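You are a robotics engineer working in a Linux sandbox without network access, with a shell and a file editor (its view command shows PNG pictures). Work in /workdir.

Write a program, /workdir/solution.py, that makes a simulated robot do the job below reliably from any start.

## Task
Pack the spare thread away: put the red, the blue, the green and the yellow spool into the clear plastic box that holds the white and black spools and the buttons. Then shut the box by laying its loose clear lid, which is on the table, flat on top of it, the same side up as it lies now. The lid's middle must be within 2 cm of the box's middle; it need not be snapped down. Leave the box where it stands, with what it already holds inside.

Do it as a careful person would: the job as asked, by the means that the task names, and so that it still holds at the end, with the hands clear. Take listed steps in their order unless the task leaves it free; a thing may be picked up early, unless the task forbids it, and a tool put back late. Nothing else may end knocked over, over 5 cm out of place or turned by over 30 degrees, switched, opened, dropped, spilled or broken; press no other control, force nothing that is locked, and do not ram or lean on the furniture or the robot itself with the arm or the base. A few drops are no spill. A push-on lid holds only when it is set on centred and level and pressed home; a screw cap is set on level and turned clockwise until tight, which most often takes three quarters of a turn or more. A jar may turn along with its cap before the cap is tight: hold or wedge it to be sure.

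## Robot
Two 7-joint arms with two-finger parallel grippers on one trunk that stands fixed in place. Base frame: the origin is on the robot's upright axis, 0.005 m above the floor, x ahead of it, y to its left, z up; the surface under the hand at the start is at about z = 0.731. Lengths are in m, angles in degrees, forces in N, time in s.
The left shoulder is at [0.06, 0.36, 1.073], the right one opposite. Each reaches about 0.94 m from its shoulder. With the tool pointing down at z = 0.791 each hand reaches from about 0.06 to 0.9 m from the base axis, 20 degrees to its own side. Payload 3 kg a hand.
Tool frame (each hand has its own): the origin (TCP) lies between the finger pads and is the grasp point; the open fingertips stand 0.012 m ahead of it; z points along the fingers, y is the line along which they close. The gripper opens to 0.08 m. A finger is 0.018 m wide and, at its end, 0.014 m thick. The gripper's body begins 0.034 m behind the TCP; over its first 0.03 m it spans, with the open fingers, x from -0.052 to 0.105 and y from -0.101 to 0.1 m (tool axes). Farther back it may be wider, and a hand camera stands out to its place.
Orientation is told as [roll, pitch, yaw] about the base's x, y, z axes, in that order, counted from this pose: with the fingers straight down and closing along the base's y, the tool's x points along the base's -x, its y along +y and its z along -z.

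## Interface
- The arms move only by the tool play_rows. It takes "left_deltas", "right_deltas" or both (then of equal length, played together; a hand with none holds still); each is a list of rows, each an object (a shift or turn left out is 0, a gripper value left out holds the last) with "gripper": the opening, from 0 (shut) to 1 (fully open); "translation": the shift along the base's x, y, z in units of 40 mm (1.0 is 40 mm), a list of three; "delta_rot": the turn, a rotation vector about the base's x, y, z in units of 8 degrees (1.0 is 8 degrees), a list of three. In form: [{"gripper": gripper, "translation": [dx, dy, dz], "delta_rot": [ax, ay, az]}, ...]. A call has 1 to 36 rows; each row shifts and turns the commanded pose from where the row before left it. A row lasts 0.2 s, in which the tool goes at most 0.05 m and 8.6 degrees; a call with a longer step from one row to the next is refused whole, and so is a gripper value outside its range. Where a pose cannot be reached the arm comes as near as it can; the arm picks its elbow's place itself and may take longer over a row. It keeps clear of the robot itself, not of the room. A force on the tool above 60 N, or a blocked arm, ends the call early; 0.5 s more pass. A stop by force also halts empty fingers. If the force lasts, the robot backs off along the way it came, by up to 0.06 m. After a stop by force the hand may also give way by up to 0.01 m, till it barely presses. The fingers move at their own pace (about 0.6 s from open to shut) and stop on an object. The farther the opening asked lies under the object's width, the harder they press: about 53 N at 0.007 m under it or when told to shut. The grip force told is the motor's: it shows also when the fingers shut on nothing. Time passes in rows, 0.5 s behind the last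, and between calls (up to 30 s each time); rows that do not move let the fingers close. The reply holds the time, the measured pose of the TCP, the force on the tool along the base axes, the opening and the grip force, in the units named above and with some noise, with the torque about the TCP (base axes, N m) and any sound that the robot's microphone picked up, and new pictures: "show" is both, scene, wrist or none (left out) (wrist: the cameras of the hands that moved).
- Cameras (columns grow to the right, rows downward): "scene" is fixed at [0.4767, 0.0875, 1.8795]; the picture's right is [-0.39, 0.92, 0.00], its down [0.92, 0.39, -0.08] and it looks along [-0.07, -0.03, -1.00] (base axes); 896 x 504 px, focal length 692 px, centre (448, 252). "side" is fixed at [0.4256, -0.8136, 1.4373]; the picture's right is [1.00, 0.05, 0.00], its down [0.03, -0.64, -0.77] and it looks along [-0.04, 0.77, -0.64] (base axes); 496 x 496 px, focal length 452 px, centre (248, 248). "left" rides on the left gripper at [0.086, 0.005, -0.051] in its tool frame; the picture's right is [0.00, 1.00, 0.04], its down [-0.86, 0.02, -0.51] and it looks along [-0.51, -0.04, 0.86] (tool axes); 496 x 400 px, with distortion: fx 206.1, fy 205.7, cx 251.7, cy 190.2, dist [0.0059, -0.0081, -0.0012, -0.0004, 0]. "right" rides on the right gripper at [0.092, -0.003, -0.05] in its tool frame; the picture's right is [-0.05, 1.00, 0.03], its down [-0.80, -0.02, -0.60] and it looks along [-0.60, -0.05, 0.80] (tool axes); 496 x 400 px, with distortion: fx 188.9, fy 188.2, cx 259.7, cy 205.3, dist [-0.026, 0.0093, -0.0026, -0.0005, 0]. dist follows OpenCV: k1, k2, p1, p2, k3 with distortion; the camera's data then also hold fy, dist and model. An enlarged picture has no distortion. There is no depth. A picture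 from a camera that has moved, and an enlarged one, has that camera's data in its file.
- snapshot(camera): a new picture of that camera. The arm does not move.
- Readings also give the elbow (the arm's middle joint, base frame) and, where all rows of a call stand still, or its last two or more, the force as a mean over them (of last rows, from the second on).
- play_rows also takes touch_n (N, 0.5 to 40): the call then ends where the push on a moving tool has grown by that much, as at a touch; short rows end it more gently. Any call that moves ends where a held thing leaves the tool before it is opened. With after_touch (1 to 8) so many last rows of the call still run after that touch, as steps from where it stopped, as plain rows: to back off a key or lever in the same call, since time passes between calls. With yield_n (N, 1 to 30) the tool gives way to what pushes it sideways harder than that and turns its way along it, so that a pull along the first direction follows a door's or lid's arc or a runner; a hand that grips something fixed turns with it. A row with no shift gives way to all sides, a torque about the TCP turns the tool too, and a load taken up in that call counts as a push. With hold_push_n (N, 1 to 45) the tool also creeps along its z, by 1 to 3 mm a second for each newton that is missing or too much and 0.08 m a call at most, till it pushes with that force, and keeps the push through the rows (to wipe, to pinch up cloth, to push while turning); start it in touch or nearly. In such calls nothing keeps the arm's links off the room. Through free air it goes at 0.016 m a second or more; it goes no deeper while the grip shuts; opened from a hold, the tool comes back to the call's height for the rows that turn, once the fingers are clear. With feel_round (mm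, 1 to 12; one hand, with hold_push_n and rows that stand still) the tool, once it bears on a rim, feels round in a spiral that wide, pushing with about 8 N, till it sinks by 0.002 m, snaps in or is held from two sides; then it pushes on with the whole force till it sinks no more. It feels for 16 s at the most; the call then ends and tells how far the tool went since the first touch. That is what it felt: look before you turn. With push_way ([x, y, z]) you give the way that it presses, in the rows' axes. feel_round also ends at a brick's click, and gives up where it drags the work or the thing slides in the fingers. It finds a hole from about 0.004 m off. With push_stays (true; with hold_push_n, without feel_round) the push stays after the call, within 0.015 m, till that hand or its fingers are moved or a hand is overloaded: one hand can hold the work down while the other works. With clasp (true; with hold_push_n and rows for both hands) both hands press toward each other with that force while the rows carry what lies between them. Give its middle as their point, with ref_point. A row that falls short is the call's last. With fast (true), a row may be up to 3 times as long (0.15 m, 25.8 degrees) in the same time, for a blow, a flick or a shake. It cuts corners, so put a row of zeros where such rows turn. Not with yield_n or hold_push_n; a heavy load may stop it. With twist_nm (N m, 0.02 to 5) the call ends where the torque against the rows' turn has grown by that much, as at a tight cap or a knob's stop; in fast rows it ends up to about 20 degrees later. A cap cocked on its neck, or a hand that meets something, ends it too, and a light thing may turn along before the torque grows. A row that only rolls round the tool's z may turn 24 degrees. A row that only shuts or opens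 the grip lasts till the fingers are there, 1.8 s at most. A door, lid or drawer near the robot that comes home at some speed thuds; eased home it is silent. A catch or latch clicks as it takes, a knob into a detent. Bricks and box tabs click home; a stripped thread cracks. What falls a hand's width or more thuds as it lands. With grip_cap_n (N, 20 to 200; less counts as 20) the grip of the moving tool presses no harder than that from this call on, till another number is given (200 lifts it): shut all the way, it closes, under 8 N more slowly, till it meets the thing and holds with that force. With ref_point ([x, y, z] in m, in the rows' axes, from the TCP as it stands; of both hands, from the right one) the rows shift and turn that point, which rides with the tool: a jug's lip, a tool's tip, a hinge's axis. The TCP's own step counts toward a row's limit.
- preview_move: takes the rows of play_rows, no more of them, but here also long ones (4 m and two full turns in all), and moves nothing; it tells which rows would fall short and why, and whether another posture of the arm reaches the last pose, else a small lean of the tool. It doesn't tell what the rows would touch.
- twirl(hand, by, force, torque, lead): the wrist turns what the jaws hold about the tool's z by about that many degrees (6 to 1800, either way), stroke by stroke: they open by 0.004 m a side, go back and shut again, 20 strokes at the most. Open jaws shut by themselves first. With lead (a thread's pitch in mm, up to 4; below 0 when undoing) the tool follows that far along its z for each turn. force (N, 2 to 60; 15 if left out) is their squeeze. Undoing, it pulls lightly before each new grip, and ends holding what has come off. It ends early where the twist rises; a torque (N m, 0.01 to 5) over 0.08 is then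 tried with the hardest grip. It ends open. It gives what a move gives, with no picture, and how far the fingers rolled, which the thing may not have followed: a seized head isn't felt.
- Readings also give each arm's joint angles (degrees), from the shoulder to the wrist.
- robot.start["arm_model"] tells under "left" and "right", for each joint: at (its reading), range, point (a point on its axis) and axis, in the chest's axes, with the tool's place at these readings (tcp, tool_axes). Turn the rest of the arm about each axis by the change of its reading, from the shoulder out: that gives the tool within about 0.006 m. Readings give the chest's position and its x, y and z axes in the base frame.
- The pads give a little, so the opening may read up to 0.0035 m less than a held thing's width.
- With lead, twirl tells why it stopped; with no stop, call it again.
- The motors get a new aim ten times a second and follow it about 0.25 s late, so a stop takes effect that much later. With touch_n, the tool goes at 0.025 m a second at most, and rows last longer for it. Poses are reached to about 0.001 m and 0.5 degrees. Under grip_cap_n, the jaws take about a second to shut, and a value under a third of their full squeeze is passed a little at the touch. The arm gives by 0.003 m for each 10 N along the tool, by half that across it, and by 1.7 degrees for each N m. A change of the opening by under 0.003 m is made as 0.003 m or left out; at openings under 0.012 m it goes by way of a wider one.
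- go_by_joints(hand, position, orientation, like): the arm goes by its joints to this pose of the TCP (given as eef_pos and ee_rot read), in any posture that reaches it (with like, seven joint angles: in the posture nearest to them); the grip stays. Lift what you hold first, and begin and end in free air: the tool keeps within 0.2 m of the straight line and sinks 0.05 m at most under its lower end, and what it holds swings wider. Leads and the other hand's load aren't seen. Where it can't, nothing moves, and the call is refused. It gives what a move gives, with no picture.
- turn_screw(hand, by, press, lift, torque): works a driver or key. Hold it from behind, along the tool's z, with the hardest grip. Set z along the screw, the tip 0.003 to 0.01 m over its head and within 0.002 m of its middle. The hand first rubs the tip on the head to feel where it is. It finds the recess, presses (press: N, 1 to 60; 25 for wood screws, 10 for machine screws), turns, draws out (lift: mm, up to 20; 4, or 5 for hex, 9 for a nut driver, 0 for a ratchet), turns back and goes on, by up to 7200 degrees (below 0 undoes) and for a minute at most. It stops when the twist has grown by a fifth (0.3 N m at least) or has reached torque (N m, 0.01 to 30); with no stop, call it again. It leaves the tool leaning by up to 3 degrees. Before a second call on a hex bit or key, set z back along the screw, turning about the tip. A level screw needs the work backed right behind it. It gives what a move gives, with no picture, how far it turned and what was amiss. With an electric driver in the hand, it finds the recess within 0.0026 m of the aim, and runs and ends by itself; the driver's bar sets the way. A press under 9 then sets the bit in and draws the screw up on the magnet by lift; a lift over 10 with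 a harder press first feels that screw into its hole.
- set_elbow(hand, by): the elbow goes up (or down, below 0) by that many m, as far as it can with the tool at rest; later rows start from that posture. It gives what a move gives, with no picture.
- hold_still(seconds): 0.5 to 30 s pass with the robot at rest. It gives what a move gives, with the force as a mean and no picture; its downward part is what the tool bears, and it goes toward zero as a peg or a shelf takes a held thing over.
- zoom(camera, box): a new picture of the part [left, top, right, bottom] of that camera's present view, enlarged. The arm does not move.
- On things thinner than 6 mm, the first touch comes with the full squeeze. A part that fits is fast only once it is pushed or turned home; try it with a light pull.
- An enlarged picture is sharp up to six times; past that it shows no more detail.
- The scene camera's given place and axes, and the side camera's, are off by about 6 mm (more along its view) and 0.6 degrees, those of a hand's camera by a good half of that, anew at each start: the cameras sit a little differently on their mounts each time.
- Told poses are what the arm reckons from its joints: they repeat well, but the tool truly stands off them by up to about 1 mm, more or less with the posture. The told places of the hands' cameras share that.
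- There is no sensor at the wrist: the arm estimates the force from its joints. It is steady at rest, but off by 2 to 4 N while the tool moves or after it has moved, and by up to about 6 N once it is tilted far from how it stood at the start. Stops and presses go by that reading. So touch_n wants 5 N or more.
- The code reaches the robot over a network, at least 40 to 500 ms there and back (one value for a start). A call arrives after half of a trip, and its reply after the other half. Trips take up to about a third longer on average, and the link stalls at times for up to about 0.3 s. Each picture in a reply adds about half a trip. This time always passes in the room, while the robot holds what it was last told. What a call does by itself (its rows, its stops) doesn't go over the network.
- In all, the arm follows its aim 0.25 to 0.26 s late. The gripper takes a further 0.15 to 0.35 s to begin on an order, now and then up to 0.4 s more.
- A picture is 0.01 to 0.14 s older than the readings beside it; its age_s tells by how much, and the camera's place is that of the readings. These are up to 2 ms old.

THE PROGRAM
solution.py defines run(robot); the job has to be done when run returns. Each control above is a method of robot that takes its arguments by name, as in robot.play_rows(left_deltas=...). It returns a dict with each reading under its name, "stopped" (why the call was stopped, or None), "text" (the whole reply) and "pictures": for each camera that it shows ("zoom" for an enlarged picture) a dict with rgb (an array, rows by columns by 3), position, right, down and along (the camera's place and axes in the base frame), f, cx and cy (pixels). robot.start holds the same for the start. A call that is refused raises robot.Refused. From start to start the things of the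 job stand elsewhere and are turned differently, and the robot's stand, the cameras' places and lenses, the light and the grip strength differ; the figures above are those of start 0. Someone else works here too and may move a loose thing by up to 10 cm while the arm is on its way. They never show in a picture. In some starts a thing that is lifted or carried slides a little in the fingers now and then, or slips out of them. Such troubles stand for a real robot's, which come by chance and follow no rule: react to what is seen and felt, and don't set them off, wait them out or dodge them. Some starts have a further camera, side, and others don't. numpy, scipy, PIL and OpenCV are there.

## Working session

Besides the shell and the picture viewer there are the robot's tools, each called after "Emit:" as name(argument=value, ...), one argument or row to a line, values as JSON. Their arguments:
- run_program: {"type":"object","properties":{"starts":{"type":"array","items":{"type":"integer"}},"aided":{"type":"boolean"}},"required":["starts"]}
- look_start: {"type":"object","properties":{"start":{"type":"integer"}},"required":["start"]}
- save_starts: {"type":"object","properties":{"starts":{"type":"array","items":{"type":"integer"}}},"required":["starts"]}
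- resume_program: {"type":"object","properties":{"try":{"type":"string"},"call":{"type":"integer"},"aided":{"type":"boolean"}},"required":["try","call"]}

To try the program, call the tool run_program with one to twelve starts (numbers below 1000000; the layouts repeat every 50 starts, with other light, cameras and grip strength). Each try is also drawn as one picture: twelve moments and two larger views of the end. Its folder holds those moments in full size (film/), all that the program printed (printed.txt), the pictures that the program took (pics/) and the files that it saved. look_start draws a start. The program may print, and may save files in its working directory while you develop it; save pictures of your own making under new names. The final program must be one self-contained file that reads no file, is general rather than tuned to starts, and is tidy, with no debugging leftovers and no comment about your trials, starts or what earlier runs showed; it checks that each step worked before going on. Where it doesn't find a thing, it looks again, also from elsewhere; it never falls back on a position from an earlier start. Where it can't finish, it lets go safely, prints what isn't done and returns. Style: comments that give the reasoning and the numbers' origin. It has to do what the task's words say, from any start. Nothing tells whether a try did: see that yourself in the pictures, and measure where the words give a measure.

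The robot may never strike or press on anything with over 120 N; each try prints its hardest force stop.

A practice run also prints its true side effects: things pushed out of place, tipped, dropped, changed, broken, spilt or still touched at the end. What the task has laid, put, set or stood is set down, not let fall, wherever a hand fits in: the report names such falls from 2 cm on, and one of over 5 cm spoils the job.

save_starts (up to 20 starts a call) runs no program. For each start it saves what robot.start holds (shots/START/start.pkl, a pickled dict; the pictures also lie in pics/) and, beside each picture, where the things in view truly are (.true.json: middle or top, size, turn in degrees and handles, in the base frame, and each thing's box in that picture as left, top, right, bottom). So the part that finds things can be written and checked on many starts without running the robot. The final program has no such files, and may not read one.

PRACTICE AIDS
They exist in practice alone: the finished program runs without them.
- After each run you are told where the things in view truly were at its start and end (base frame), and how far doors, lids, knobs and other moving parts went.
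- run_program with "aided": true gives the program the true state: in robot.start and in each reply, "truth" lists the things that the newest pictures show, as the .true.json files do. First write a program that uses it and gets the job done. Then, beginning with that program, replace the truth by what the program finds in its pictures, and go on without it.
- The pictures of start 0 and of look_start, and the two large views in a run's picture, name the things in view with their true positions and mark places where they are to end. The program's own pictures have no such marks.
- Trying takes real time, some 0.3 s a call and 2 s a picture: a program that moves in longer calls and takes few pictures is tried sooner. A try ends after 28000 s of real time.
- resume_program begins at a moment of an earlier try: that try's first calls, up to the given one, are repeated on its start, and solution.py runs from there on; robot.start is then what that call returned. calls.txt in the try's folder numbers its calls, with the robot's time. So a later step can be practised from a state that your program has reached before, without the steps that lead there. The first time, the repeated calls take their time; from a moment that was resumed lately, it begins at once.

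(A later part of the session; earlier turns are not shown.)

```bash
cd /workdir && cat src/h_job.py
```

```text
# --------------------------------------------------------------------- job

class Job:
    """The job's steps. Each can be begun again after a Trouble, whatever state that left."""

    def __init__(self, robot):
        self.arms = Arms(robot)
        self.room = Room(self.arms.unreached)
        self.tried = []  # spools as they were seen before each attempt to take one
        self.held = None  # the hand that has a spool and the pose in which it took it
        self.open_box = None  # the box, its spools and the views of them, as last seen without the lid
        self.slides = 0  # of the lid on the table
        self.lid_was_lifted = self.lid_slipped = False
        self.doubted_box = None  # the box as it was known when it didn't show under the carried lid

    # ------------------------------------------------------------- looking

    def survey(self):
        """Find the table's height and the cameras' mounting errors from the wood's grain."""
        arms = self.arms
        arms.park(*HANDS)
        places = {hand: np.array([WORK_X, 0.31 * SIDE[hand]]) for hand in HANDS}
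        scene, guesses = arms.look("scene"), []
        for hand in HANDS:  # from the height at which the hands park, as the table's isn't known yet
            arms.fly(hand, viewing_pose(at_height(places[hand], 0.8), 0.4, 0, 25))
            guesses.append(rough_table_height(scene, arms.look(hand), places[hand]))
        z = max(guesses, key=itemgetter(1))[0]
        if not 0.62 < z < 0.92:  # a work table's height, with twice the stated variation
            raise Trouble("the table top wasn't made out")
        arms.free_air = z + 0.2  # over the box even with a spool in the fingers and a dip of 5 cm on the way
        arms.park(*HANDS)
        tiles = [arms.look("scene", np.array([WORK_X, y, z]), 0.2) for y in (0.36, 0, -0.36)]
        pairs = []
        for hand, own_tiles in zip(HANDS, (tiles[:2], tiles[1:])):
            # Turning the hand between pictures tells a mount's error from an error in the height.
            for yaw, pitch in ((0, 25), (50, 0), (-60, 20), (-125, 0)):
                arms.fly(hand, viewing_pose(at_height(places[hand], z), 0.33, SIDE[hand] * yaw, pitch))
                view = arms.look(hand)
                pairs += [(view, tile, places[hand]) for tile in own_tiles]
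            arms.park(hand)
        self.room.table, agreeing = calibrate(pairs, arms.mounts, z)
        if np.reshape(agreeing, (2, -1)).sum(1).min() < 40:  # several ties for each of a hand's six unknowns
            for mount in arms.mounts.values():
                mount[:] = 0
            raise Trouble("the cameras don't agree on the table top")

    def overhead_views(self, hand, target, height, radius, offsets=(-0.045, 0.045)):
        """Pictures from straight above a place. Two that are a little apart have their glare in different spots.
        The camera looks about 30 degrees in from the tool's z, so the hand leans by that much."""
        self.arms.park(OTHER[hand])
        poses = [camera_at(target + height * UP, tool_axes(yaw, 30)) for yaw in range(0, 360, 15)]
        pose = min(poses, key=lambda pose: awkwardness(hand, pose))
        views = []
        for offset in offsets:
            self.arms.fly(hand, shifted(pose, offset * pose.axes[:, 1]))
            views.append(self.arms.look(hand, target, radius))
        return views

    def lookouts(self, enlarged):
        """Views of the table as (view, middle, reach): the scene camera's first, then the hands'."""
        self.arms.park(*HANDS)
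        if enlarged:
            for y in (0.36, 0, -0.36):
                place = np.array([WORK_X, y, self.room.table])
                yield self.arms.look("scene", place, 0.25), place, 0.3
        else:
            yield self.arms.look("scene"), (WORK_X, 0), (0.34, 0.75)
        for y in (0.4, 0.13, -0.13, -0.4):
            place = np.array([WORK_X, y, self.room.table])
            yield self.overhead_views("left" if y > 0 else "right", place, 0.42, 0.3, [0])[0], place, 0.33

    def box_views(self, box):
        return self.overhead_views("left", at_height(box.centre, box.top), 0.28, 0.18)

    def inspect_box(self, guess):
        """Measure the box and what it holds from above. Tells whether it is there, with spools in it."""
        room = self.room
        views = self.box_views(guess)
        box = clear_thing_near(guess, views, BOX_LENGTHS)
        if box is None:
            return False
        floor, height = room.table + BOX_FLOOR, room.spool_height or SPOOL_HEIGHT * box.size
        grid, carried = Grid(box.centre, 0.16, 0.001), [spool.colour for spool in self.tried]
        first, second = (spools_in(view, grid, floor, height, carried) for view in views)
        inside = []
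        for spool in sorted(first + second + dark_spools(views, grid, floor + height, SPOOL_RADIUS * height),
                            key=lambda spool: spool.axis is not None):
            twice = any(other.colour == spool.colour if spool.colour else length(other.xy - spool.xy) < 0.015
                        for other in inside)
            if box.distance(spool.xy) < -0.01 and not twice:  # a spool's middle gets no nearer to the wall
                inside.append(spool)
        if not inside:
            return False
        if room.spool_height is None:
            in_first = [spool for spool in first if box.distance(spool.xy) < 0]
            height = meeting_height(views, in_first, second, floor + height) - floor
        room.box, room.inside, room.spool_height, room.litter = box, inside, height, litter_in(box, views, 0.014)[0]
        self.open_box = box, inside, views
        return True

    def find_box(self):
        for view, middle, reach in self.lookouts(enlarged=False):
            found = clear_candidates(view, Grid(middle, reach, 0.003), BOX, BOX_LENGTHS[1::2], self.room.table)
            if any(self.inspect_box(slab) for slab, dark in found[:3] if dark > SOMETHING_DARK):
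                return
        raise Trouble("the box wasn't found")

    def box_in_place(self, camera):
        """Whether a spool that stood in the box shows within half its radius of where it stood."""
        room = self.room
        top = room.table + BOX_FLOOR + room.spool_height
        view = self.arms.look(camera, at_height(room.box.centre, top), 0.13)
        seen = standing_spools(view, Grid(room.box.centre, 0.13, 0.001), top, SPOOL_RADIUS * room.spool_height)
        return any(length(spool.xy - known.xy) < 0.007 for spool in seen for known in room.inside)

    def note_spools(self, view, middle, reach, expected=()):
        """Bring the list of spools that are still to be packed up to date. Gives those seen."""
        room = self.room
        seen = [spool for spool in spools_in(view, Grid(middle, reach, 0.001), room.table, room.spool_height, expected)
                if spool.colour in room.missing() and room.box.distance(spool.xy) > 0]
        room.outside = [spool for spool in room.outside if not near(spool, seen, 0.03)] + seen
        return seen

    def next_spool(self):
        """A spool to pack. What merely looks like one fails the close look and so goes to the back of the queue."""
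        room = self.room

        def attempts(spool):
            return len(near(spool, self.tried, 0.02))

        if not any(spool.axis is None for spool in room.outside):
            for count, lookout in enumerate(self.lookouts(enlarged=True), 1):
                self.note_spools(*lookout)
                # Two views at least, so that a spool's neighbours are known too.
                if count >= 2 and any(attempts(spool) < 2 for spool in room.outside):
                    break
        if not room.outside:
            raise Trouble("no spool was found")
        return min(room.outside, key=lambda spool: (attempts(spool), spool.axis is not None))

    # -------------------------------------------------------------- spools

    def reach_for(self, spool):
        """Bring open fingers to just over a spool, looking twice on the way down, as it may have been moved."""
        arms, room = self.arms, self.room
        reach = 0.13  # the 10 cm by which it may have been moved, and its own size
        for _ in range(4):
            hand, grip, width = room.best_grip(spool)
            arms.park(OTHER[hand])
            arms.fly(hand, shifted(grip, 0.1 * UP))
            arms.fingers(hand, width + TAKING_PLAY)
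            # At the second look the hand's shadow hides part of a lying spool's outline.
            for above, expected in ((0.1, []), (0.04, [] if spool.axis is None else [spool.colour])):
                arms.move({hand: shifted(grip, above * UP)}, step=0.02)
                middle = at_height(spool.xy, room.table + room.spool_height / 2)
                seen = near(spool, self.note_spools(arms.look(hand, middle, 0.075), middle, reach, expected), reach)
                if not seen:
                    raise Trouble(f"the {spool.colour} spool isn't where it was seen")
                before, spool = spool, min(seen, key=lambda other: length(other.xy - middle[:2]))
                if not same_lie(before, spool):
                    break
                grip = shifted(grip, at_height(spool.xy - before.xy, 0.0))
            else:
                arms.move({hand: shifted(grip, 0.035 * UP)})  # the fingertips about 1 cm over its top
                return spool, hand, grip, width
        raise Trouble(f"the {spool.colour} spool doesn't stay in place")

    def set_down(self, hand, pose):
        """Lower a spool till it stands. It may have slid down in the fingers, so the last 20 mm are felt."""
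        arms = self.arms
        arms.lower({hand: shifted(pose, 0.02 * UP)})
        arms.feel(hand, shifted(pose, -0.003 * UP))
        arms.fingers(hand, arms.gap(hand) + RELEASE_PLAY)
        self.held = None
        arms.move({hand: shifted(arms.aim[hand], 0.04 * UP)}, step=0.008)

    def put_back(self):
        """A spool that is still in the fingers after a failed step goes back to where it came from."""
        if self.held:
            hand, grip = self.held
            self.arms.rest()  # empty fingers need time to shut
            if self.arms.gap(hand) > SPOOL_RADIUS * self.room.spool_height:
                self.arms.park(OTHER[hand])
                self.arms.fly(hand, shifted(grip, 0.1 * UP))
                self.set_down(hand, grip)
            self.held = None

    def pack(self, spool):
        arms, room = self.arms, self.room
        self.tried.append(spool)
        spool, hand, grip, width = self.reach_for(spool)
        radius = room.spool_height * (SPOOL_RADIUS if spool.axis is None else 0.53)  # lying: about half its diagonal
        if arms.feel(hand, grip) > 0.007:
            raise Trouble(f"the fingers met something on their way to the {spool.colour} spool")
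        arms.move({hand: grip})
        arms.fingers(hand, 0)
        if abs(arms.gap(hand) - width) > 0.007:  # twice what the pads give
            arms.fingers(hand, max(arms.gap(hand), width) + 0.015)
            raise Trouble(f"the grip missed the {spool.colour} spool")
        self.held = hand, grip
        spot = room.best_spot(hand, grip, radius, width + RELEASE_PLAY)
        carry = grip.place[2] + room.box.top - room.table + 0.02  # the spool's foot 2 cm over the rim
        arms.move({hand: at_level(grip, carry)}, step=0.02)
        arms.move({hand: at_level(spot, carry)})
        if not self.box_in_place(hand):
            self.find_box()
            spot = room.best_spot(hand, grip, radius, width + RELEASE_PLAY)
            arms.park(OTHER[hand])
            arms.fly(hand, at_level(spot, carry))
        if arms.gap(hand) < width / 2:
            raise Trouble(f"the {spool.colour} spool slipped out")
        self.set_down(hand, spot)

    def pack_spools(self):
        room = self.room
        self.put_back()
        room.outside = []
        self.find_box()
        while room.missing():
            missing = len(room.missing())
            spool = self.next_spool()
            self.pack(spool)
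            if not self.inspect_box(room.box) or len(room.missing()) >= missing:
                raise Trouble(f"the {spool.colour} spool doesn't show in the box")
            room.outside = [other for other in room.outside if other.colour in room.missing()]

    # ----------------------------------------------------------------- lid

    def find_lid(self):
        """The lid on the table, with its side 0 to the left."""
        room, size = self.room, LID_TO_BOX * self.room.box.size
        for view, middle, reach in self.lookouts(enlarged=False):
            found = clear_candidates(view, Grid(middle, reach, 0.003), LID, [size], room.table)
            found.sort(key=lambda candidate: candidate[1] > SOMETHING_DARK)
            for guess in [slab for slab, _ in found if room.box.distance(slab.centre) > 0.04][:3]:
                hand = "left" if guess.centre[1] > 0 else "right"
                views = self.overhead_views(hand, at_height(guess.centre, guess.top), 0.3, 0.18)
                lid = clear_thing_near(guess, views, size + 0.003 * np.arange(-2, 3))
                # A tray may have the same outline, but isn't bare. The margin leaves out what overhangs the table.
                if lid and litter_in(lid, views, 0.035)[1] < 0.25:
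                    return lid.moved(lid.centre, lid.yaw % 180)
                if self.lid_slipped and room.crowds_box(guess) and litter_in(guess, views, 0.035)[1] < 0.05:
                    return guess  # it leans on the box, so the close views don't agree on its outline
        raise Trouble("the lid wasn't found")

    def touch_table(self, hand, pose):
        """Feel for the table beside the thin lid. Gives the shift with which the fingertips just graze it."""
        arms = self.arms
        arms.lower({hand: shifted(pose, 0.013 * UP)})  # still 4 mm higher than the lid
        above = arms.feel(hand, shifted(pose, -0.004 * UP), step=0.0005) - 0.004  # slowly, as nothing cushions it
        if above > 0.004:  # about half the lid's thickness
            raise Trouble("a finger came down on the lid or on something else")
        if above < -0.003:  # no touch: the fingers are beyond the table's edge and have to pass over it
            above = 0.001
        arms.move({hand: shifted(pose, above * UP)})
        return above * UP

    def approach_lid(self, hand, pose):
        """Bring one open hand to where a slide of the lid begins."""
        if self.slides >= 6:  # two or three make room; if twice as many don't, more may do harm
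            raise Trouble("sliding doesn't bring the lid where both hands get at it")
        self.arms.park(OTHER[hand])
        self.arms.fingers(hand, OPEN)
        self.arms.fly(hand, pose)
        self.slides += 1

    def push_lid(self, hand, begin, end):
        """Push its edge with the fingertips 1 mm over the table, and back off so as not to lift it on the way up."""
        self.approach_lid(hand, shifted(begin, 0.055 * UP))
        level = self.touch_table(hand, begin) + 0.001 * UP
        back = 0.012 * (begin.place - end.place) / length(begin.place - end.place)
        for pose in (begin, end, shifted(end, back)):
            self.arms.move({hand: shifted(pose, level)}, step=0.006)

    def drag_lid(self, hand, pose, way):
        """The pads grip the lid better than the table does. Keeping the push up, they follow a leaning lid down."""
        arms = self.arms
        self.approach_lid(hand, at_level(pose, self.room.box.top + 0.05))
        arms.feel(hand, shifted(pose, -0.003 * UP))
        arms.move({hand: shifted(arms.aim[hand], way)}, step=0.002, hold_push_n=8)  # twice the estimate's error
        arms.aim[hand] = arms.pose(hand)

    def reach_round(self, lid):
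        """Set both hands down beside the lid, looking twice on the way, as it may have been moved.
        Gives each hand's shift from the level of the lid's foot to the one at which it can close in."""
        arms, box, beside = self.arms, self.room.box, clasp_poses(lid)
        arms.park("left")  # it may have to reach over the right hand, so it comes second
        for hand in reversed(HANDS):
            arms.fingers(hand, OPEN)
            arms.fly(hand, shifted(beside[hand], 0.19 * UP))
        if lid.foot > box.foot:
            # It lies askew on the box. A hand has to stay over the rim, but an end that sticks out hangs lower.
            level = {hand: UP * (0.003 if box.distance(pose.place[:2]) < 0.02 else -0.003)
                     for hand, pose in clasp_poses(lid, 0).items()}
            arms.lower({hand: shifted(pose, level[hand]) for hand, pose in beside.items()})
            return level
        for above in (0.14, 0.055):
            arms.move({hand: shifted(pose, above * UP) for hand, pose in beside.items()}, step=0.02)
            seen = lid_around(lid, [arms.look(hand, at_height(lid.centre, lid.top), 0.17) for hand in HANDS])
            if not (seen and seen.is_at(lid, 0.009)):  # that leaves the fingers 5 mm
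                raise Trouble("the lid isn't where it was seen")
        return {hand: self.touch_table(hand, pose) for hand, pose in beside.items()}

    def squeeze(self, lid, idle):
        """The force with which the hands press the lid between them."""
        push = {hand: (self.arms.force(hand) - idle[hand])[:2] @ turn2(lid.yaw)[:, 0] for hand in HANDS}
        return (push["left"] - push["right"]) / 2

    def check_box_under_lid(self):
        """The arms hide much of the box now. If the same doubt has proved wrong before, that was the reason."""
        box = self.room.box
        if not any(self.box_in_place(camera) for camera in self.arms.mounts):
            doubted, self.doubted_box = self.doubted_box, box
            if doubted is None or length(doubted.centre - box.centre) > 0.005:
                raise Trouble("the box doesn't show under the lid")

    def carry_lid(self, lid, level):
        """Clasp the lid between the hands that are beside it, and bring it down on the box."""
        arms, room = self.arms, self.room
        arms.rest()
        idle = {hand: arms.force(hand) for hand in HANDS}

        def hold(at, out, step):
            arms.move({hand: shifted(pose, level[hand]) for hand, pose in clasp_poses(at, out).items()}, step, 2)

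        # The arms give by 1.5 mm for each 10 N, and the wrists by about as much again.
        for out in np.arange(-0.004, -0.0095, -0.001):
            hold(lid, out, 0.002)
            if self.squeeze(lid, idle) > CLASP_FORCE:
                break
        else:
            raise Trouble("the lid isn't between the hands")
        self.lid_was_lifted = True
        passed = [lid]
        try:
            for at in room.lid_path(lid):
                hold(at, out, 0.007)  # slowly, so that the arms stay in step
                passed.append(at)
                if self.squeeze(at, idle) < 0.4 * CLASP_FORCE:
                    raise Trouble("the lid slipped")
            self.check_box_under_lid()
        except Trouble:
            if self.squeeze(passed[-1], idle) > 4:  # over the estimate's error, so still held: back the way it came
                for at in reversed(passed):
                    hold(at, out, 0.005)
            raise
        # The two arms don't give alike under the squeeze, so go by where they are.
        astray = np.mean([arms.pose(hand).place - arms.aim[hand].place for hand in HANDS], 0)
        for above in (0.008, -0.002):  # till the skirt has gone 2 mm over the rim, or rests on it
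            hold(passed[-1].moved(passed[-1].centre - astray[:2], foot=room.box.top + above), out, 0.002)

    def lay_lid(self, lid):
        level = self.reach_round(lid)
        try:
            self.carry_lid(lid, level)
        finally:  # whatever happened, the hands part about as far as they closed in, so that they rise empty
            self.arms.move({hand: shifted(pose, 0.022 * at_height(pose.axes[:, 0], 0.0))
                            for hand, pose in self.arms.aim.items()}, step=0.002)

    def lid_on_box(self):
        """The lid if it lies on the box in any way, else None. It may have nudged the box, so the box is followed."""
        room, (box, inside, before) = self.room, self.open_box
        views = self.box_views(box)
        shift = drift(inside, room.table + BOX_FLOOR + room.spool_height, before, views)
        room.box, room.inside = box.moved(box.centre + shift), [spool._replace(xy=spool.xy + shift) for spool in inside]
        return lid_around(Slab(LID, room.box.centre, box.yaw, LID_TO_BOX * box.size, box.top - 0.002), views, before)

    def close_box(self):
        """Look, take the next step that the lid needs, and look again."""
        room = self.room
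        for _ in range(9):  # enough for all slides, the laying, a correction and the last look
            if self.lid_was_lifted:
                lid = self.lid_on_box()
                if lid and lid.is_at(room.box, 0.011):  # leaves room for the measuring error within the task's 2 cm
                    return
                if lid:
                    self.lay_lid(lid.moved(lid.centre, lid.yaw % 180))
                    continue
                self.pack_spools()  # the lid didn't get there, so make sure of the box and what it holds
                self.lid_was_lifted, self.lid_slipped = False, True
            lid = self.find_lid()
            if room.crowds_box(lid):
                self.drag_lid(*room.best_drag(lid))
            elif push := room.best_push(lid):
                self.push_lid(*push)
            else:
                self.lay_lid(lid)
        raise Trouble("the lid doesn't go where it should")


def run(robot):
    job = Job(robot)

    def attempt(step, times):
        for _ in range(times):
            try:
                step()
                return True
            except (Trouble, robot.Refused) as trouble:
                print("Looking again:", trouble)
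        return False

    if not (attempt(job.survey, 3) and attempt(job.pack_spools, 3 * len(THREADS))):
        print(f"Not done: these spools aren't in the box: {', '.join(job.room.missing())}. The box is still open.")
    elif not attempt(job.close_box, 8):
        print("Not done: the spools are in the box, but the lid doesn't lie on it as it should.")
    attempt(job.put_back, 2)
    attempt(lambda: job.arms.park(*HANDS), 2)
```

```bash
cd /workdir && cat src/a_geom.py src/c_colour.py src/f_arms.py
```

```text
"""Pack the red, blue, green and yellow spool into the clear box and lay the lid on it.

1. Survey. The cameras' told places are off by more than a spool allows. The grain of the table top, seen by
   all of them, gives their mounting errors and the table's height.
2. Spools. Each is taken by its top, stood on a free spot of the box's floor, and then looked for in the box.
3. Lid. It is wider than a gripper opens and too flat to be pinched, so both hands clasp it between them.
   Where they lack room or reach for that, one hand first slides it along the table.

A step that doesn't show its result raises Trouble. The job then looks at the table anew and goes on from
what it finds. Lengths are in metres, angles in degrees and forces in newtons.
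"""
from collections import namedtuple
from itertools import islice, product
from operator import itemgetter

import cv2
import numpy as np
from scipy import ndimage
from scipy.optimize import least_squares
from scipy.spatial.transform import Rotation

# The robot, from its description.
HANDS = ("left", "right")
OTHER = {"left": "right", "right": "left"}
SIDE = {"left": 1, "right": -1}
SHOULDER = {hand: np.array([0.06, 0.36 * SIDE[hand], 1.073]) for hand in HANDS}
DOWN = np.diag([-1.0, 1.0, -1.0])  # tool axes at roll = pitch = yaw = 0
UP = np.array([0.0, 0.0, 1.0])
CAMERA_ON_TOOL = np.array([0.09, 0.0, -0.05])
OPEN = 0.08  # the gripper's full opening

GRIP_FORCE = 35  # ample for a spool of a few grams, and short of the full squeeze
CLASP_FORCE = 20  # on the lid's edges: well over the 4 N by which the force estimate may be off
TAKING_PLAY = 0.022  # of the fingers round a spool: 11 mm a side, several times the cameras' error
RELEASE_PLAY = 0.010  # less in the box, where room is short and the spool is already centred
WORK_X = 0.52  # the middle of the strip of table that the hands reach, and so where the search is aimed

# The things keep their proportions while their sizes vary, so their measures are shares of their length.
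Shape = namedtuple("Shape", "width height")
BOX = Shape(width=0.682, height=0.341)  # 220 x 150 x 75 mm
LID = Shape(width=0.692, height=0.040)  # 225 x 156 x 9 mm
CORNER = 0.07  # the rounded corners
LID_TO_BOX = 1.022  # the lid's skirt goes round the rim
BOX_LENGTHS = np.linspace(0.196, 0.244, 13)  # 0.22 m, give or take the stated 8 percent and some more
BOX_FLOOR = 0.004  # its thickness
SPOOL_HEIGHT = 0.227  # 50 mm beside a box of 220 mm
SPOOL_RADIUS = 0.25  # of the spool's height
SOMETHING_DARK = 2e-4  # half the area of the black spool's top; the box has more in it and the lid has less

WOOD_TINT = np.array([0.09, 0.33])  # of the pale table top under white light; see tint()
# The three main directions in which the wood's (logarithmic) colour varies, each divided by how much it does.
UNLIKE_GRAIN = np.array([[0.6, -0.78, 0.19], [-0.63, -0.32, 0.71], [0.49, 0.54, 0.68]]) / [[0.007], [0.015], [0.07]]
# Each thread's first hue, span of hues and least strength of tint. Yellow has the wood's hue but is much stronger.
THREADS = {"red": (-30, 82, 0.3), "blue": (215, 85, 0.17), "green": (115, 85, 0.17), "yellow": (58, 47, 0.52)}


# ---------------------------------------------------------------- geometry

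def turn(axis, degrees):
    return Rotation.from_euler(axis, degrees, degrees=True).as_matrix()


def turn2(degrees):
    c, s = np.cos(np.radians(degrees)), np.sin(np.radians(degrees))
    return np.array([[c, -s], [s, c]])


def tool_axes(yaw, pitch=0.0):
    """Fingers down, the camera on the side opposite to `yaw`; a pitch below 0 leans the hand that way."""
    return turn("z", yaw) @ turn("y", pitch) @ DOWN


def at_height(xy, z):
    xy = np.asarray(xy, float)[..., :2]
    return np.concatenate([xy, np.full(xy.shape[:-1] + (1,), z)], -1)


def ring(n):
    a = np.arange(n) * 2 * np.pi / n
    return np.c_[np.cos(a), np.sin(a)]


def length(v):
    return np.linalg.norm(v, axis=-1)


def rectangle_distance(xy, centre, yaw, half):
    over = np.abs((np.asarray(xy) - centre) @ turn2(yaw)) - half
    return length(np.maximum(over, 0)) + np.minimum(over.max(-1), 0)


def vertex(before, peak, after):
    """Where a parabola through three samples peaks, counted from the middle one."""
    return 0.5 * (before - after) / np.minimum(before - 2 * peak + after, -1e-9)


def smooth(image, sigma):
    return cv2.GaussianBlur(image.astype(np.float32), (0, 0), sigma)


class Grid:
    """A level patch of the room as a picture: rows run along x, columns along y."""

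    def __init__(self, centre, half, cell):
        self.cell = cell
        n = np.round(np.broadcast_to(half, 2) / cell).astype(int)
        self.origin = np.asarray(centre, float)[:2] - n * cell
        self.xy = self.origin + cell * np.moveaxis(np.indices(2 * n + 1), 0, -1)

    def read(self, image, xy):
        index = (np.asarray(xy) - self.origin) / self.cell
        return ndimage.map_coordinates(image, np.moveaxis(index, -1, 0), order=1, output=np.float32)


class View:
    """An undistorted picture. `mount` is the camera's mounting error (turn, shift), which all
    pictures of that camera share and which the calibration changes in place."""

    def __init__(self, picture, mount):
        self.rgb = picture["rgb"].astype(np.float32)
        self.focal, self.centre = picture["f"], np.array([picture["cx"], picture["cy"]]) - 0.5
        self.told_axes = np.array([picture["right"], picture["down"], picture["along"]]).T
        self.told_place = np.array(picture["position"])
        self.mount = mount

    @property
    def axes(self):
        return self.told_axes @ cv2.Rodrigues(self.mount[:3])[0]

    @property
    def place(self):
        return self.told_place + self.told_axes @ self.mount[3:]

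    def pixel(self, points):
        q = (points - self.place) @ self.axes
        return q[..., :2] / np.maximum(q[..., 2:], 1e-3) * self.focal + self.centre

    def on_plane(self, pixels, z):
        ray = at_height((pixels - self.centre) / self.focal, 1.0) @ self.axes.T
        return self.place[:2] + ray[..., :2] * (z - self.place[2]) / ray[..., 2:]

    def shows(self, pixels):
        return np.all((pixels >= 1) & (pixels <= np.array(self.rgb.shape[1::-1]) - 2), -1)

    def from_above(self, grid, z):
        """The picture laid on the plane at height z, and the mask of what it covers."""
        pixels = self.pixel(at_height(grid.xy, z)).astype(np.float32)
        blur = 0.4 * grid.cell * self.focal / (self.place[2] - z)  # against aliasing
        rgb = cv2.GaussianBlur(self.rgb, (0, 0), blur) if blur > 0.5 else self.rgb
        return cv2.remap(rgb, pixels, None, cv2.INTER_LINEAR, borderMode=cv2.BORDER_REPLICATE), self.shows(pixels)


# ------------------------------------------------------------------ colour

def tint(rgb):
    """Colour without brightness: (red against green, yellow against blue) of the logarithms."""
    r, g, b = np.moveaxis(np.log(rgb + 8), -1, 0)
    return np.stack([(r - g) / 2 ** 0.5, (r + g - 2 * b) / 6 ** 0.5], -1)


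def wood_colour(pixels):
    """The table top's colour: brighter than the floor, and yellower than the white arms or anything clear."""
    pixels = pixels.reshape(-1, 3)[::5]
    pixels = pixels[pixels.mean(-1) >= 0.55 * np.percentile(pixels.mean(-1), 80)]
    yellow = tint(pixels)[:, 1]
    low, high = np.percentile(yellow, [55, 85])
    return np.median(pixels[(yellow >= low) & (yellow <= high)], 0)


def saturation(rgb, wood):
    """How much of the wood's tint a pixel has: 1 for bare wood, 0 for grey."""
    return tint(rgb) @ tint(wood) / length(tint(wood)) ** 2


def is_wood(rgb, wood, palest, hue_slack):
    """Wood has one hue however it is lit. Clear plastic makes it paler and adds a little of the room's colour."""
    share = saturation(rgb, wood)
    off_hue = length(tint(rgb) - share[..., None] * tint(wood))
    return (off_hue < hue_slack) & (share > palest) & (share < 1.7) & (rgb.mean(-1) > 0.5 * wood.mean())


# -------------------------------------------------------------------- arms

Pose = namedtuple("Pose", "place axes")


class Trouble(Exception):
    """A step didn't work. The job looks again and makes a new attempt."""


def shifted(pose, by):
    return Pose(pose.place + by, pose.axes)


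def at_level(pose, z):
    return Pose(at_height(pose.place, z), pose.axes)


def yaw_of(pose):
    return np.degrees(np.arctan2(-pose.axes[0, 1], pose.axes[1, 1]))


def camera_at(place, axes):
    return Pose(place - axes @ CAMERA_ON_TOOL, axes)


def viewing_pose(target, height, yaw, pitch):
    """The hand's pose that aims its camera at a target from `height` above.
    The fingers leave its view free round a line 18 degrees in from the tool's z."""
    back = turn("z", yaw) @ [-height * np.tan(np.radians(18 - pitch)), 0, height]
    return camera_at(target + back, tool_axes(yaw, pitch))


def posture(hand, pose):
    """The distance from shoulder to wrist and the last joint's angle that a pose takes.
    By the arm model the wrist is 0.207 m behind the TCP and 0.088 m beside the tool's axis."""
    x, y, z = (pose.place - SHOULDER[hand]) @ pose.axes
    roll = (SIDE[hand] * np.degrees(np.arctan2(-y, -x)) + 225) % 360 - 225
    return np.hypot(z - 0.207, np.hypot(x, y) - 0.088), roll


def strain(hand, pose):
    """How far a pose is out of easy reach, in metres; a degree counts as a millimetre. By the arm model the
    wrist gets 0.21 to 0.72 m from the shoulder, and the last joint turns 164 degrees either side of -45.
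    The hand also has to pass the other shoulder; each of the two takes about 0.13 m."""
    stretch, roll = posture(hand, pose)
    crowding = 0.26 - length((pose.place - SHOULDER[OTHER[hand]])[:2])
    return max(0, 0.23 - stretch, stretch - 0.69, crowding) + max(0, abs(roll + 45) - 140) / 1000


def awkwardness(hand, pose):
    """From 0 in the middle of the arm's range to about 1 at its ends."""
    stretch, roll = posture(hand, pose)
    return ((stretch - 0.47) / 0.23) ** 2 + ((roll + 45) / 140) ** 2


class Arms:
    """Moves and pictures. Rows count from the commanded pose, so that pose is kept here as `aim`."""

    def __init__(self, robot):
        self.robot, self.state = robot, robot.start
        self.aim = {hand: self.pose(hand) for hand in HANDS}
        self.first_pose = dict(self.aim)
        self.mounts = {camera: np.zeros(6) for camera in ("scene",) + HANDS}
        self.free_air = 0.0  # the level above which the hands meet nothing; set once the table is known
        self.unreached = []  # (hand, pose) that the robot couldn't take

    def pose(self, hand):
        return Pose(np.array(self.state[hand + "_eef_pos"]), turn("xyz", self.state[hand + "_ee_rot"]) @ DOWN)

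    def force(self, hand):
        return np.array(self.state[hand + "_force"])

    def gap(self, hand):
        return self.state[hand + "_finger_gap"]

    def rest(self):
        self.state = self.robot.hold_still(seconds=0.5)

    def fingers(self, hand, opening):
        """A jolt as the fingers meet something may halt them, and then the order is given once more."""
        rows = {hand + "_deltas": [{"gripper": float(min(1, opening / OPEN))}]}
        for _ in range(2):
            self.state = self.robot.play_rows(**rows, grip_cap_n=GRIP_FORCE)
            if not self.state["stopped"]:
                break
            self.aim[hand] = self.pose(hand)

    def play(self, goals, step, angle, **options):
        """Go straight to the goals by at most `step` metres and `angle` degrees a row. Tells whether it got there."""
        ways = {hand: (goal.place - self.aim[hand].place,
                       Rotation.from_matrix(goal.axes @ self.aim[hand].axes.T).as_rotvec(degrees=True))
                for hand, goal in goals.items()}
        count = 1 + int(max(max(length(shift) / step, length(spin) / angle) for shift, spin in ways.values()))
        # Rows are in units of 40 mm and 8 degrees, and a call takes 36 of them.
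        row = {hand: {"translation": (shift / count / 0.04).tolist(), "delta_rot": (spin / count / 8).tolist()}
               for hand, (shift, spin) in ways.items()}
        for done in range(0, count, 36):
            rows = {hand + "_deltas": [row[hand]] * min(36, count - done) for hand in goals}
            self.state = self.robot.play_rows(**rows, **options)
            short = [(hand, goal) for hand, goal in goals.items() if f"{hand} hand out of reach" in self.state["text"]]
            self.unreached += short
            if self.state["stopped"] or short:
                self.aim.update({hand: self.pose(hand) for hand in goals})
                if short:
                    raise Trouble("a pose was out of reach")
                return False
        self.aim.update(goals)
        return True

    def move(self, goals, step=0.03, angle=7, **options):
        if not self.play(goals, step, angle, **options):
            raise Trouble(f"a move was stopped: {self.state['stopped']}")

    def lower(self, goals):
        """Go down among things. No touch is expected, so twice the force estimate's worst error ends the step."""
        self.move(goals, step=0.004, touch_n=12)

    def feel(self, hand, goal, step=0.001):
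        """Creep down to the goal or to a touch, and tell how far over the goal it ended. 6 N is just over the force
        estimate's error, so a stop that comes far too early may be noise, and it goes on once more."""
        for _ in range(2):
            if self.play({hand: goal}, step, 2, touch_n=6) or self.pose(hand).place[2] < goal.place[2] + 0.007:
                break
        return self.pose(hand).place[2] - goal.place[2]

    def rise(self):
        """Both hands go up together: when they have held the lid, one forearm may be over the other hand."""
        low = {hand: at_level(pose, self.free_air) for hand, pose in self.aim.items()
               if pose.place[2] < self.free_air - 0.01}
        if low:
            self.move(low)

    def fly(self, hand, goal):
        """Up, across and down. Going by joints puts the elbow up again, from where long rows let it drift."""
        if length(goal.place - self.aim[hand].place) < 0.001 and np.allclose(goal.axes, self.aim[hand].axes):
            return
        self.rise()
        above = at_level(goal, max(goal.place[2], self.free_air))
        x, y, _ = above.place - SHOULDER[hand]
        elbow_up = [-SIDE[hand] * np.degrees(np.arctan2(y, x)), 10, 0, 130, 0, 45, posture(hand, above)[1]]
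        try:
            self.state = self.robot.go_by_joints(
                hand=hand, position=above.place.tolist(), like=[float(angle) for angle in elbow_up],
                orientation=Rotation.from_matrix(above.axes @ DOWN).as_euler("xyz", degrees=True).tolist())
        except self.robot.Refused as refusal:
            self.unreached.append((hand, goal))
            raise Trouble(f"the {hand} arm can't get there ({refusal})") from None
        self.aim[hand] = self.pose(hand) if self.state["stopped"] else above
        if self.state["stopped"]:
            raise Trouble(f"a move was stopped: {self.state['stopped']}")
        if above.place[2] > goal.place[2]:
            self.move({hand: goal})

    def park(self, *hands):
        """Beside the trunk: out of the scene camera's way and the other arm's."""
        parked = {hand: Pose(np.array([0.22, SIDE[hand] * 0.68, 1.15]), DOWN) for hand in HANDS}
        for hand in hands:
            try:
                self.fly(hand, parked[hand])
            except Trouble:  # the other arm may have to make way first
                self.fly(OTHER[hand], parked[OTHER[hand]])
                self.fly(hand, parked[hand])

    def look(self, camera, centre=None, radius=None):
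        """A new picture, enlarged round a level circle if one is given. Zoom's pictures have no distortion."""
        first = self.robot.start["pictures"][camera]
        size = np.array(first["rgb"].shape[1::-1])
        box = np.r_[0, 0, size]
        if camera in HANDS:
            self.rest()  # a picture is a little older than the pose told with it
        if centre is not None:
            circle = centre + at_height(radius * ring(16), 0.0)
            if camera in HANDS:  # the camera's data are those of the first picture, so carry the circle back there
                now, then = self.pose(camera), self.first_pose[camera]
                circle = (circle - now.place) @ now.axes @ then.axes.T + then.place
            pixels = View(first, self.mounts[camera]).pixel(circle)
            box = np.r_[np.clip(pixels.min(0), 0, size - 40), np.clip(pixels.max(0), 40, size)]
        return View(self.robot.zoom(camera=camera, box=[int(v) for v in box])["pictures"]["zoom"], self.mounts[camera])
```

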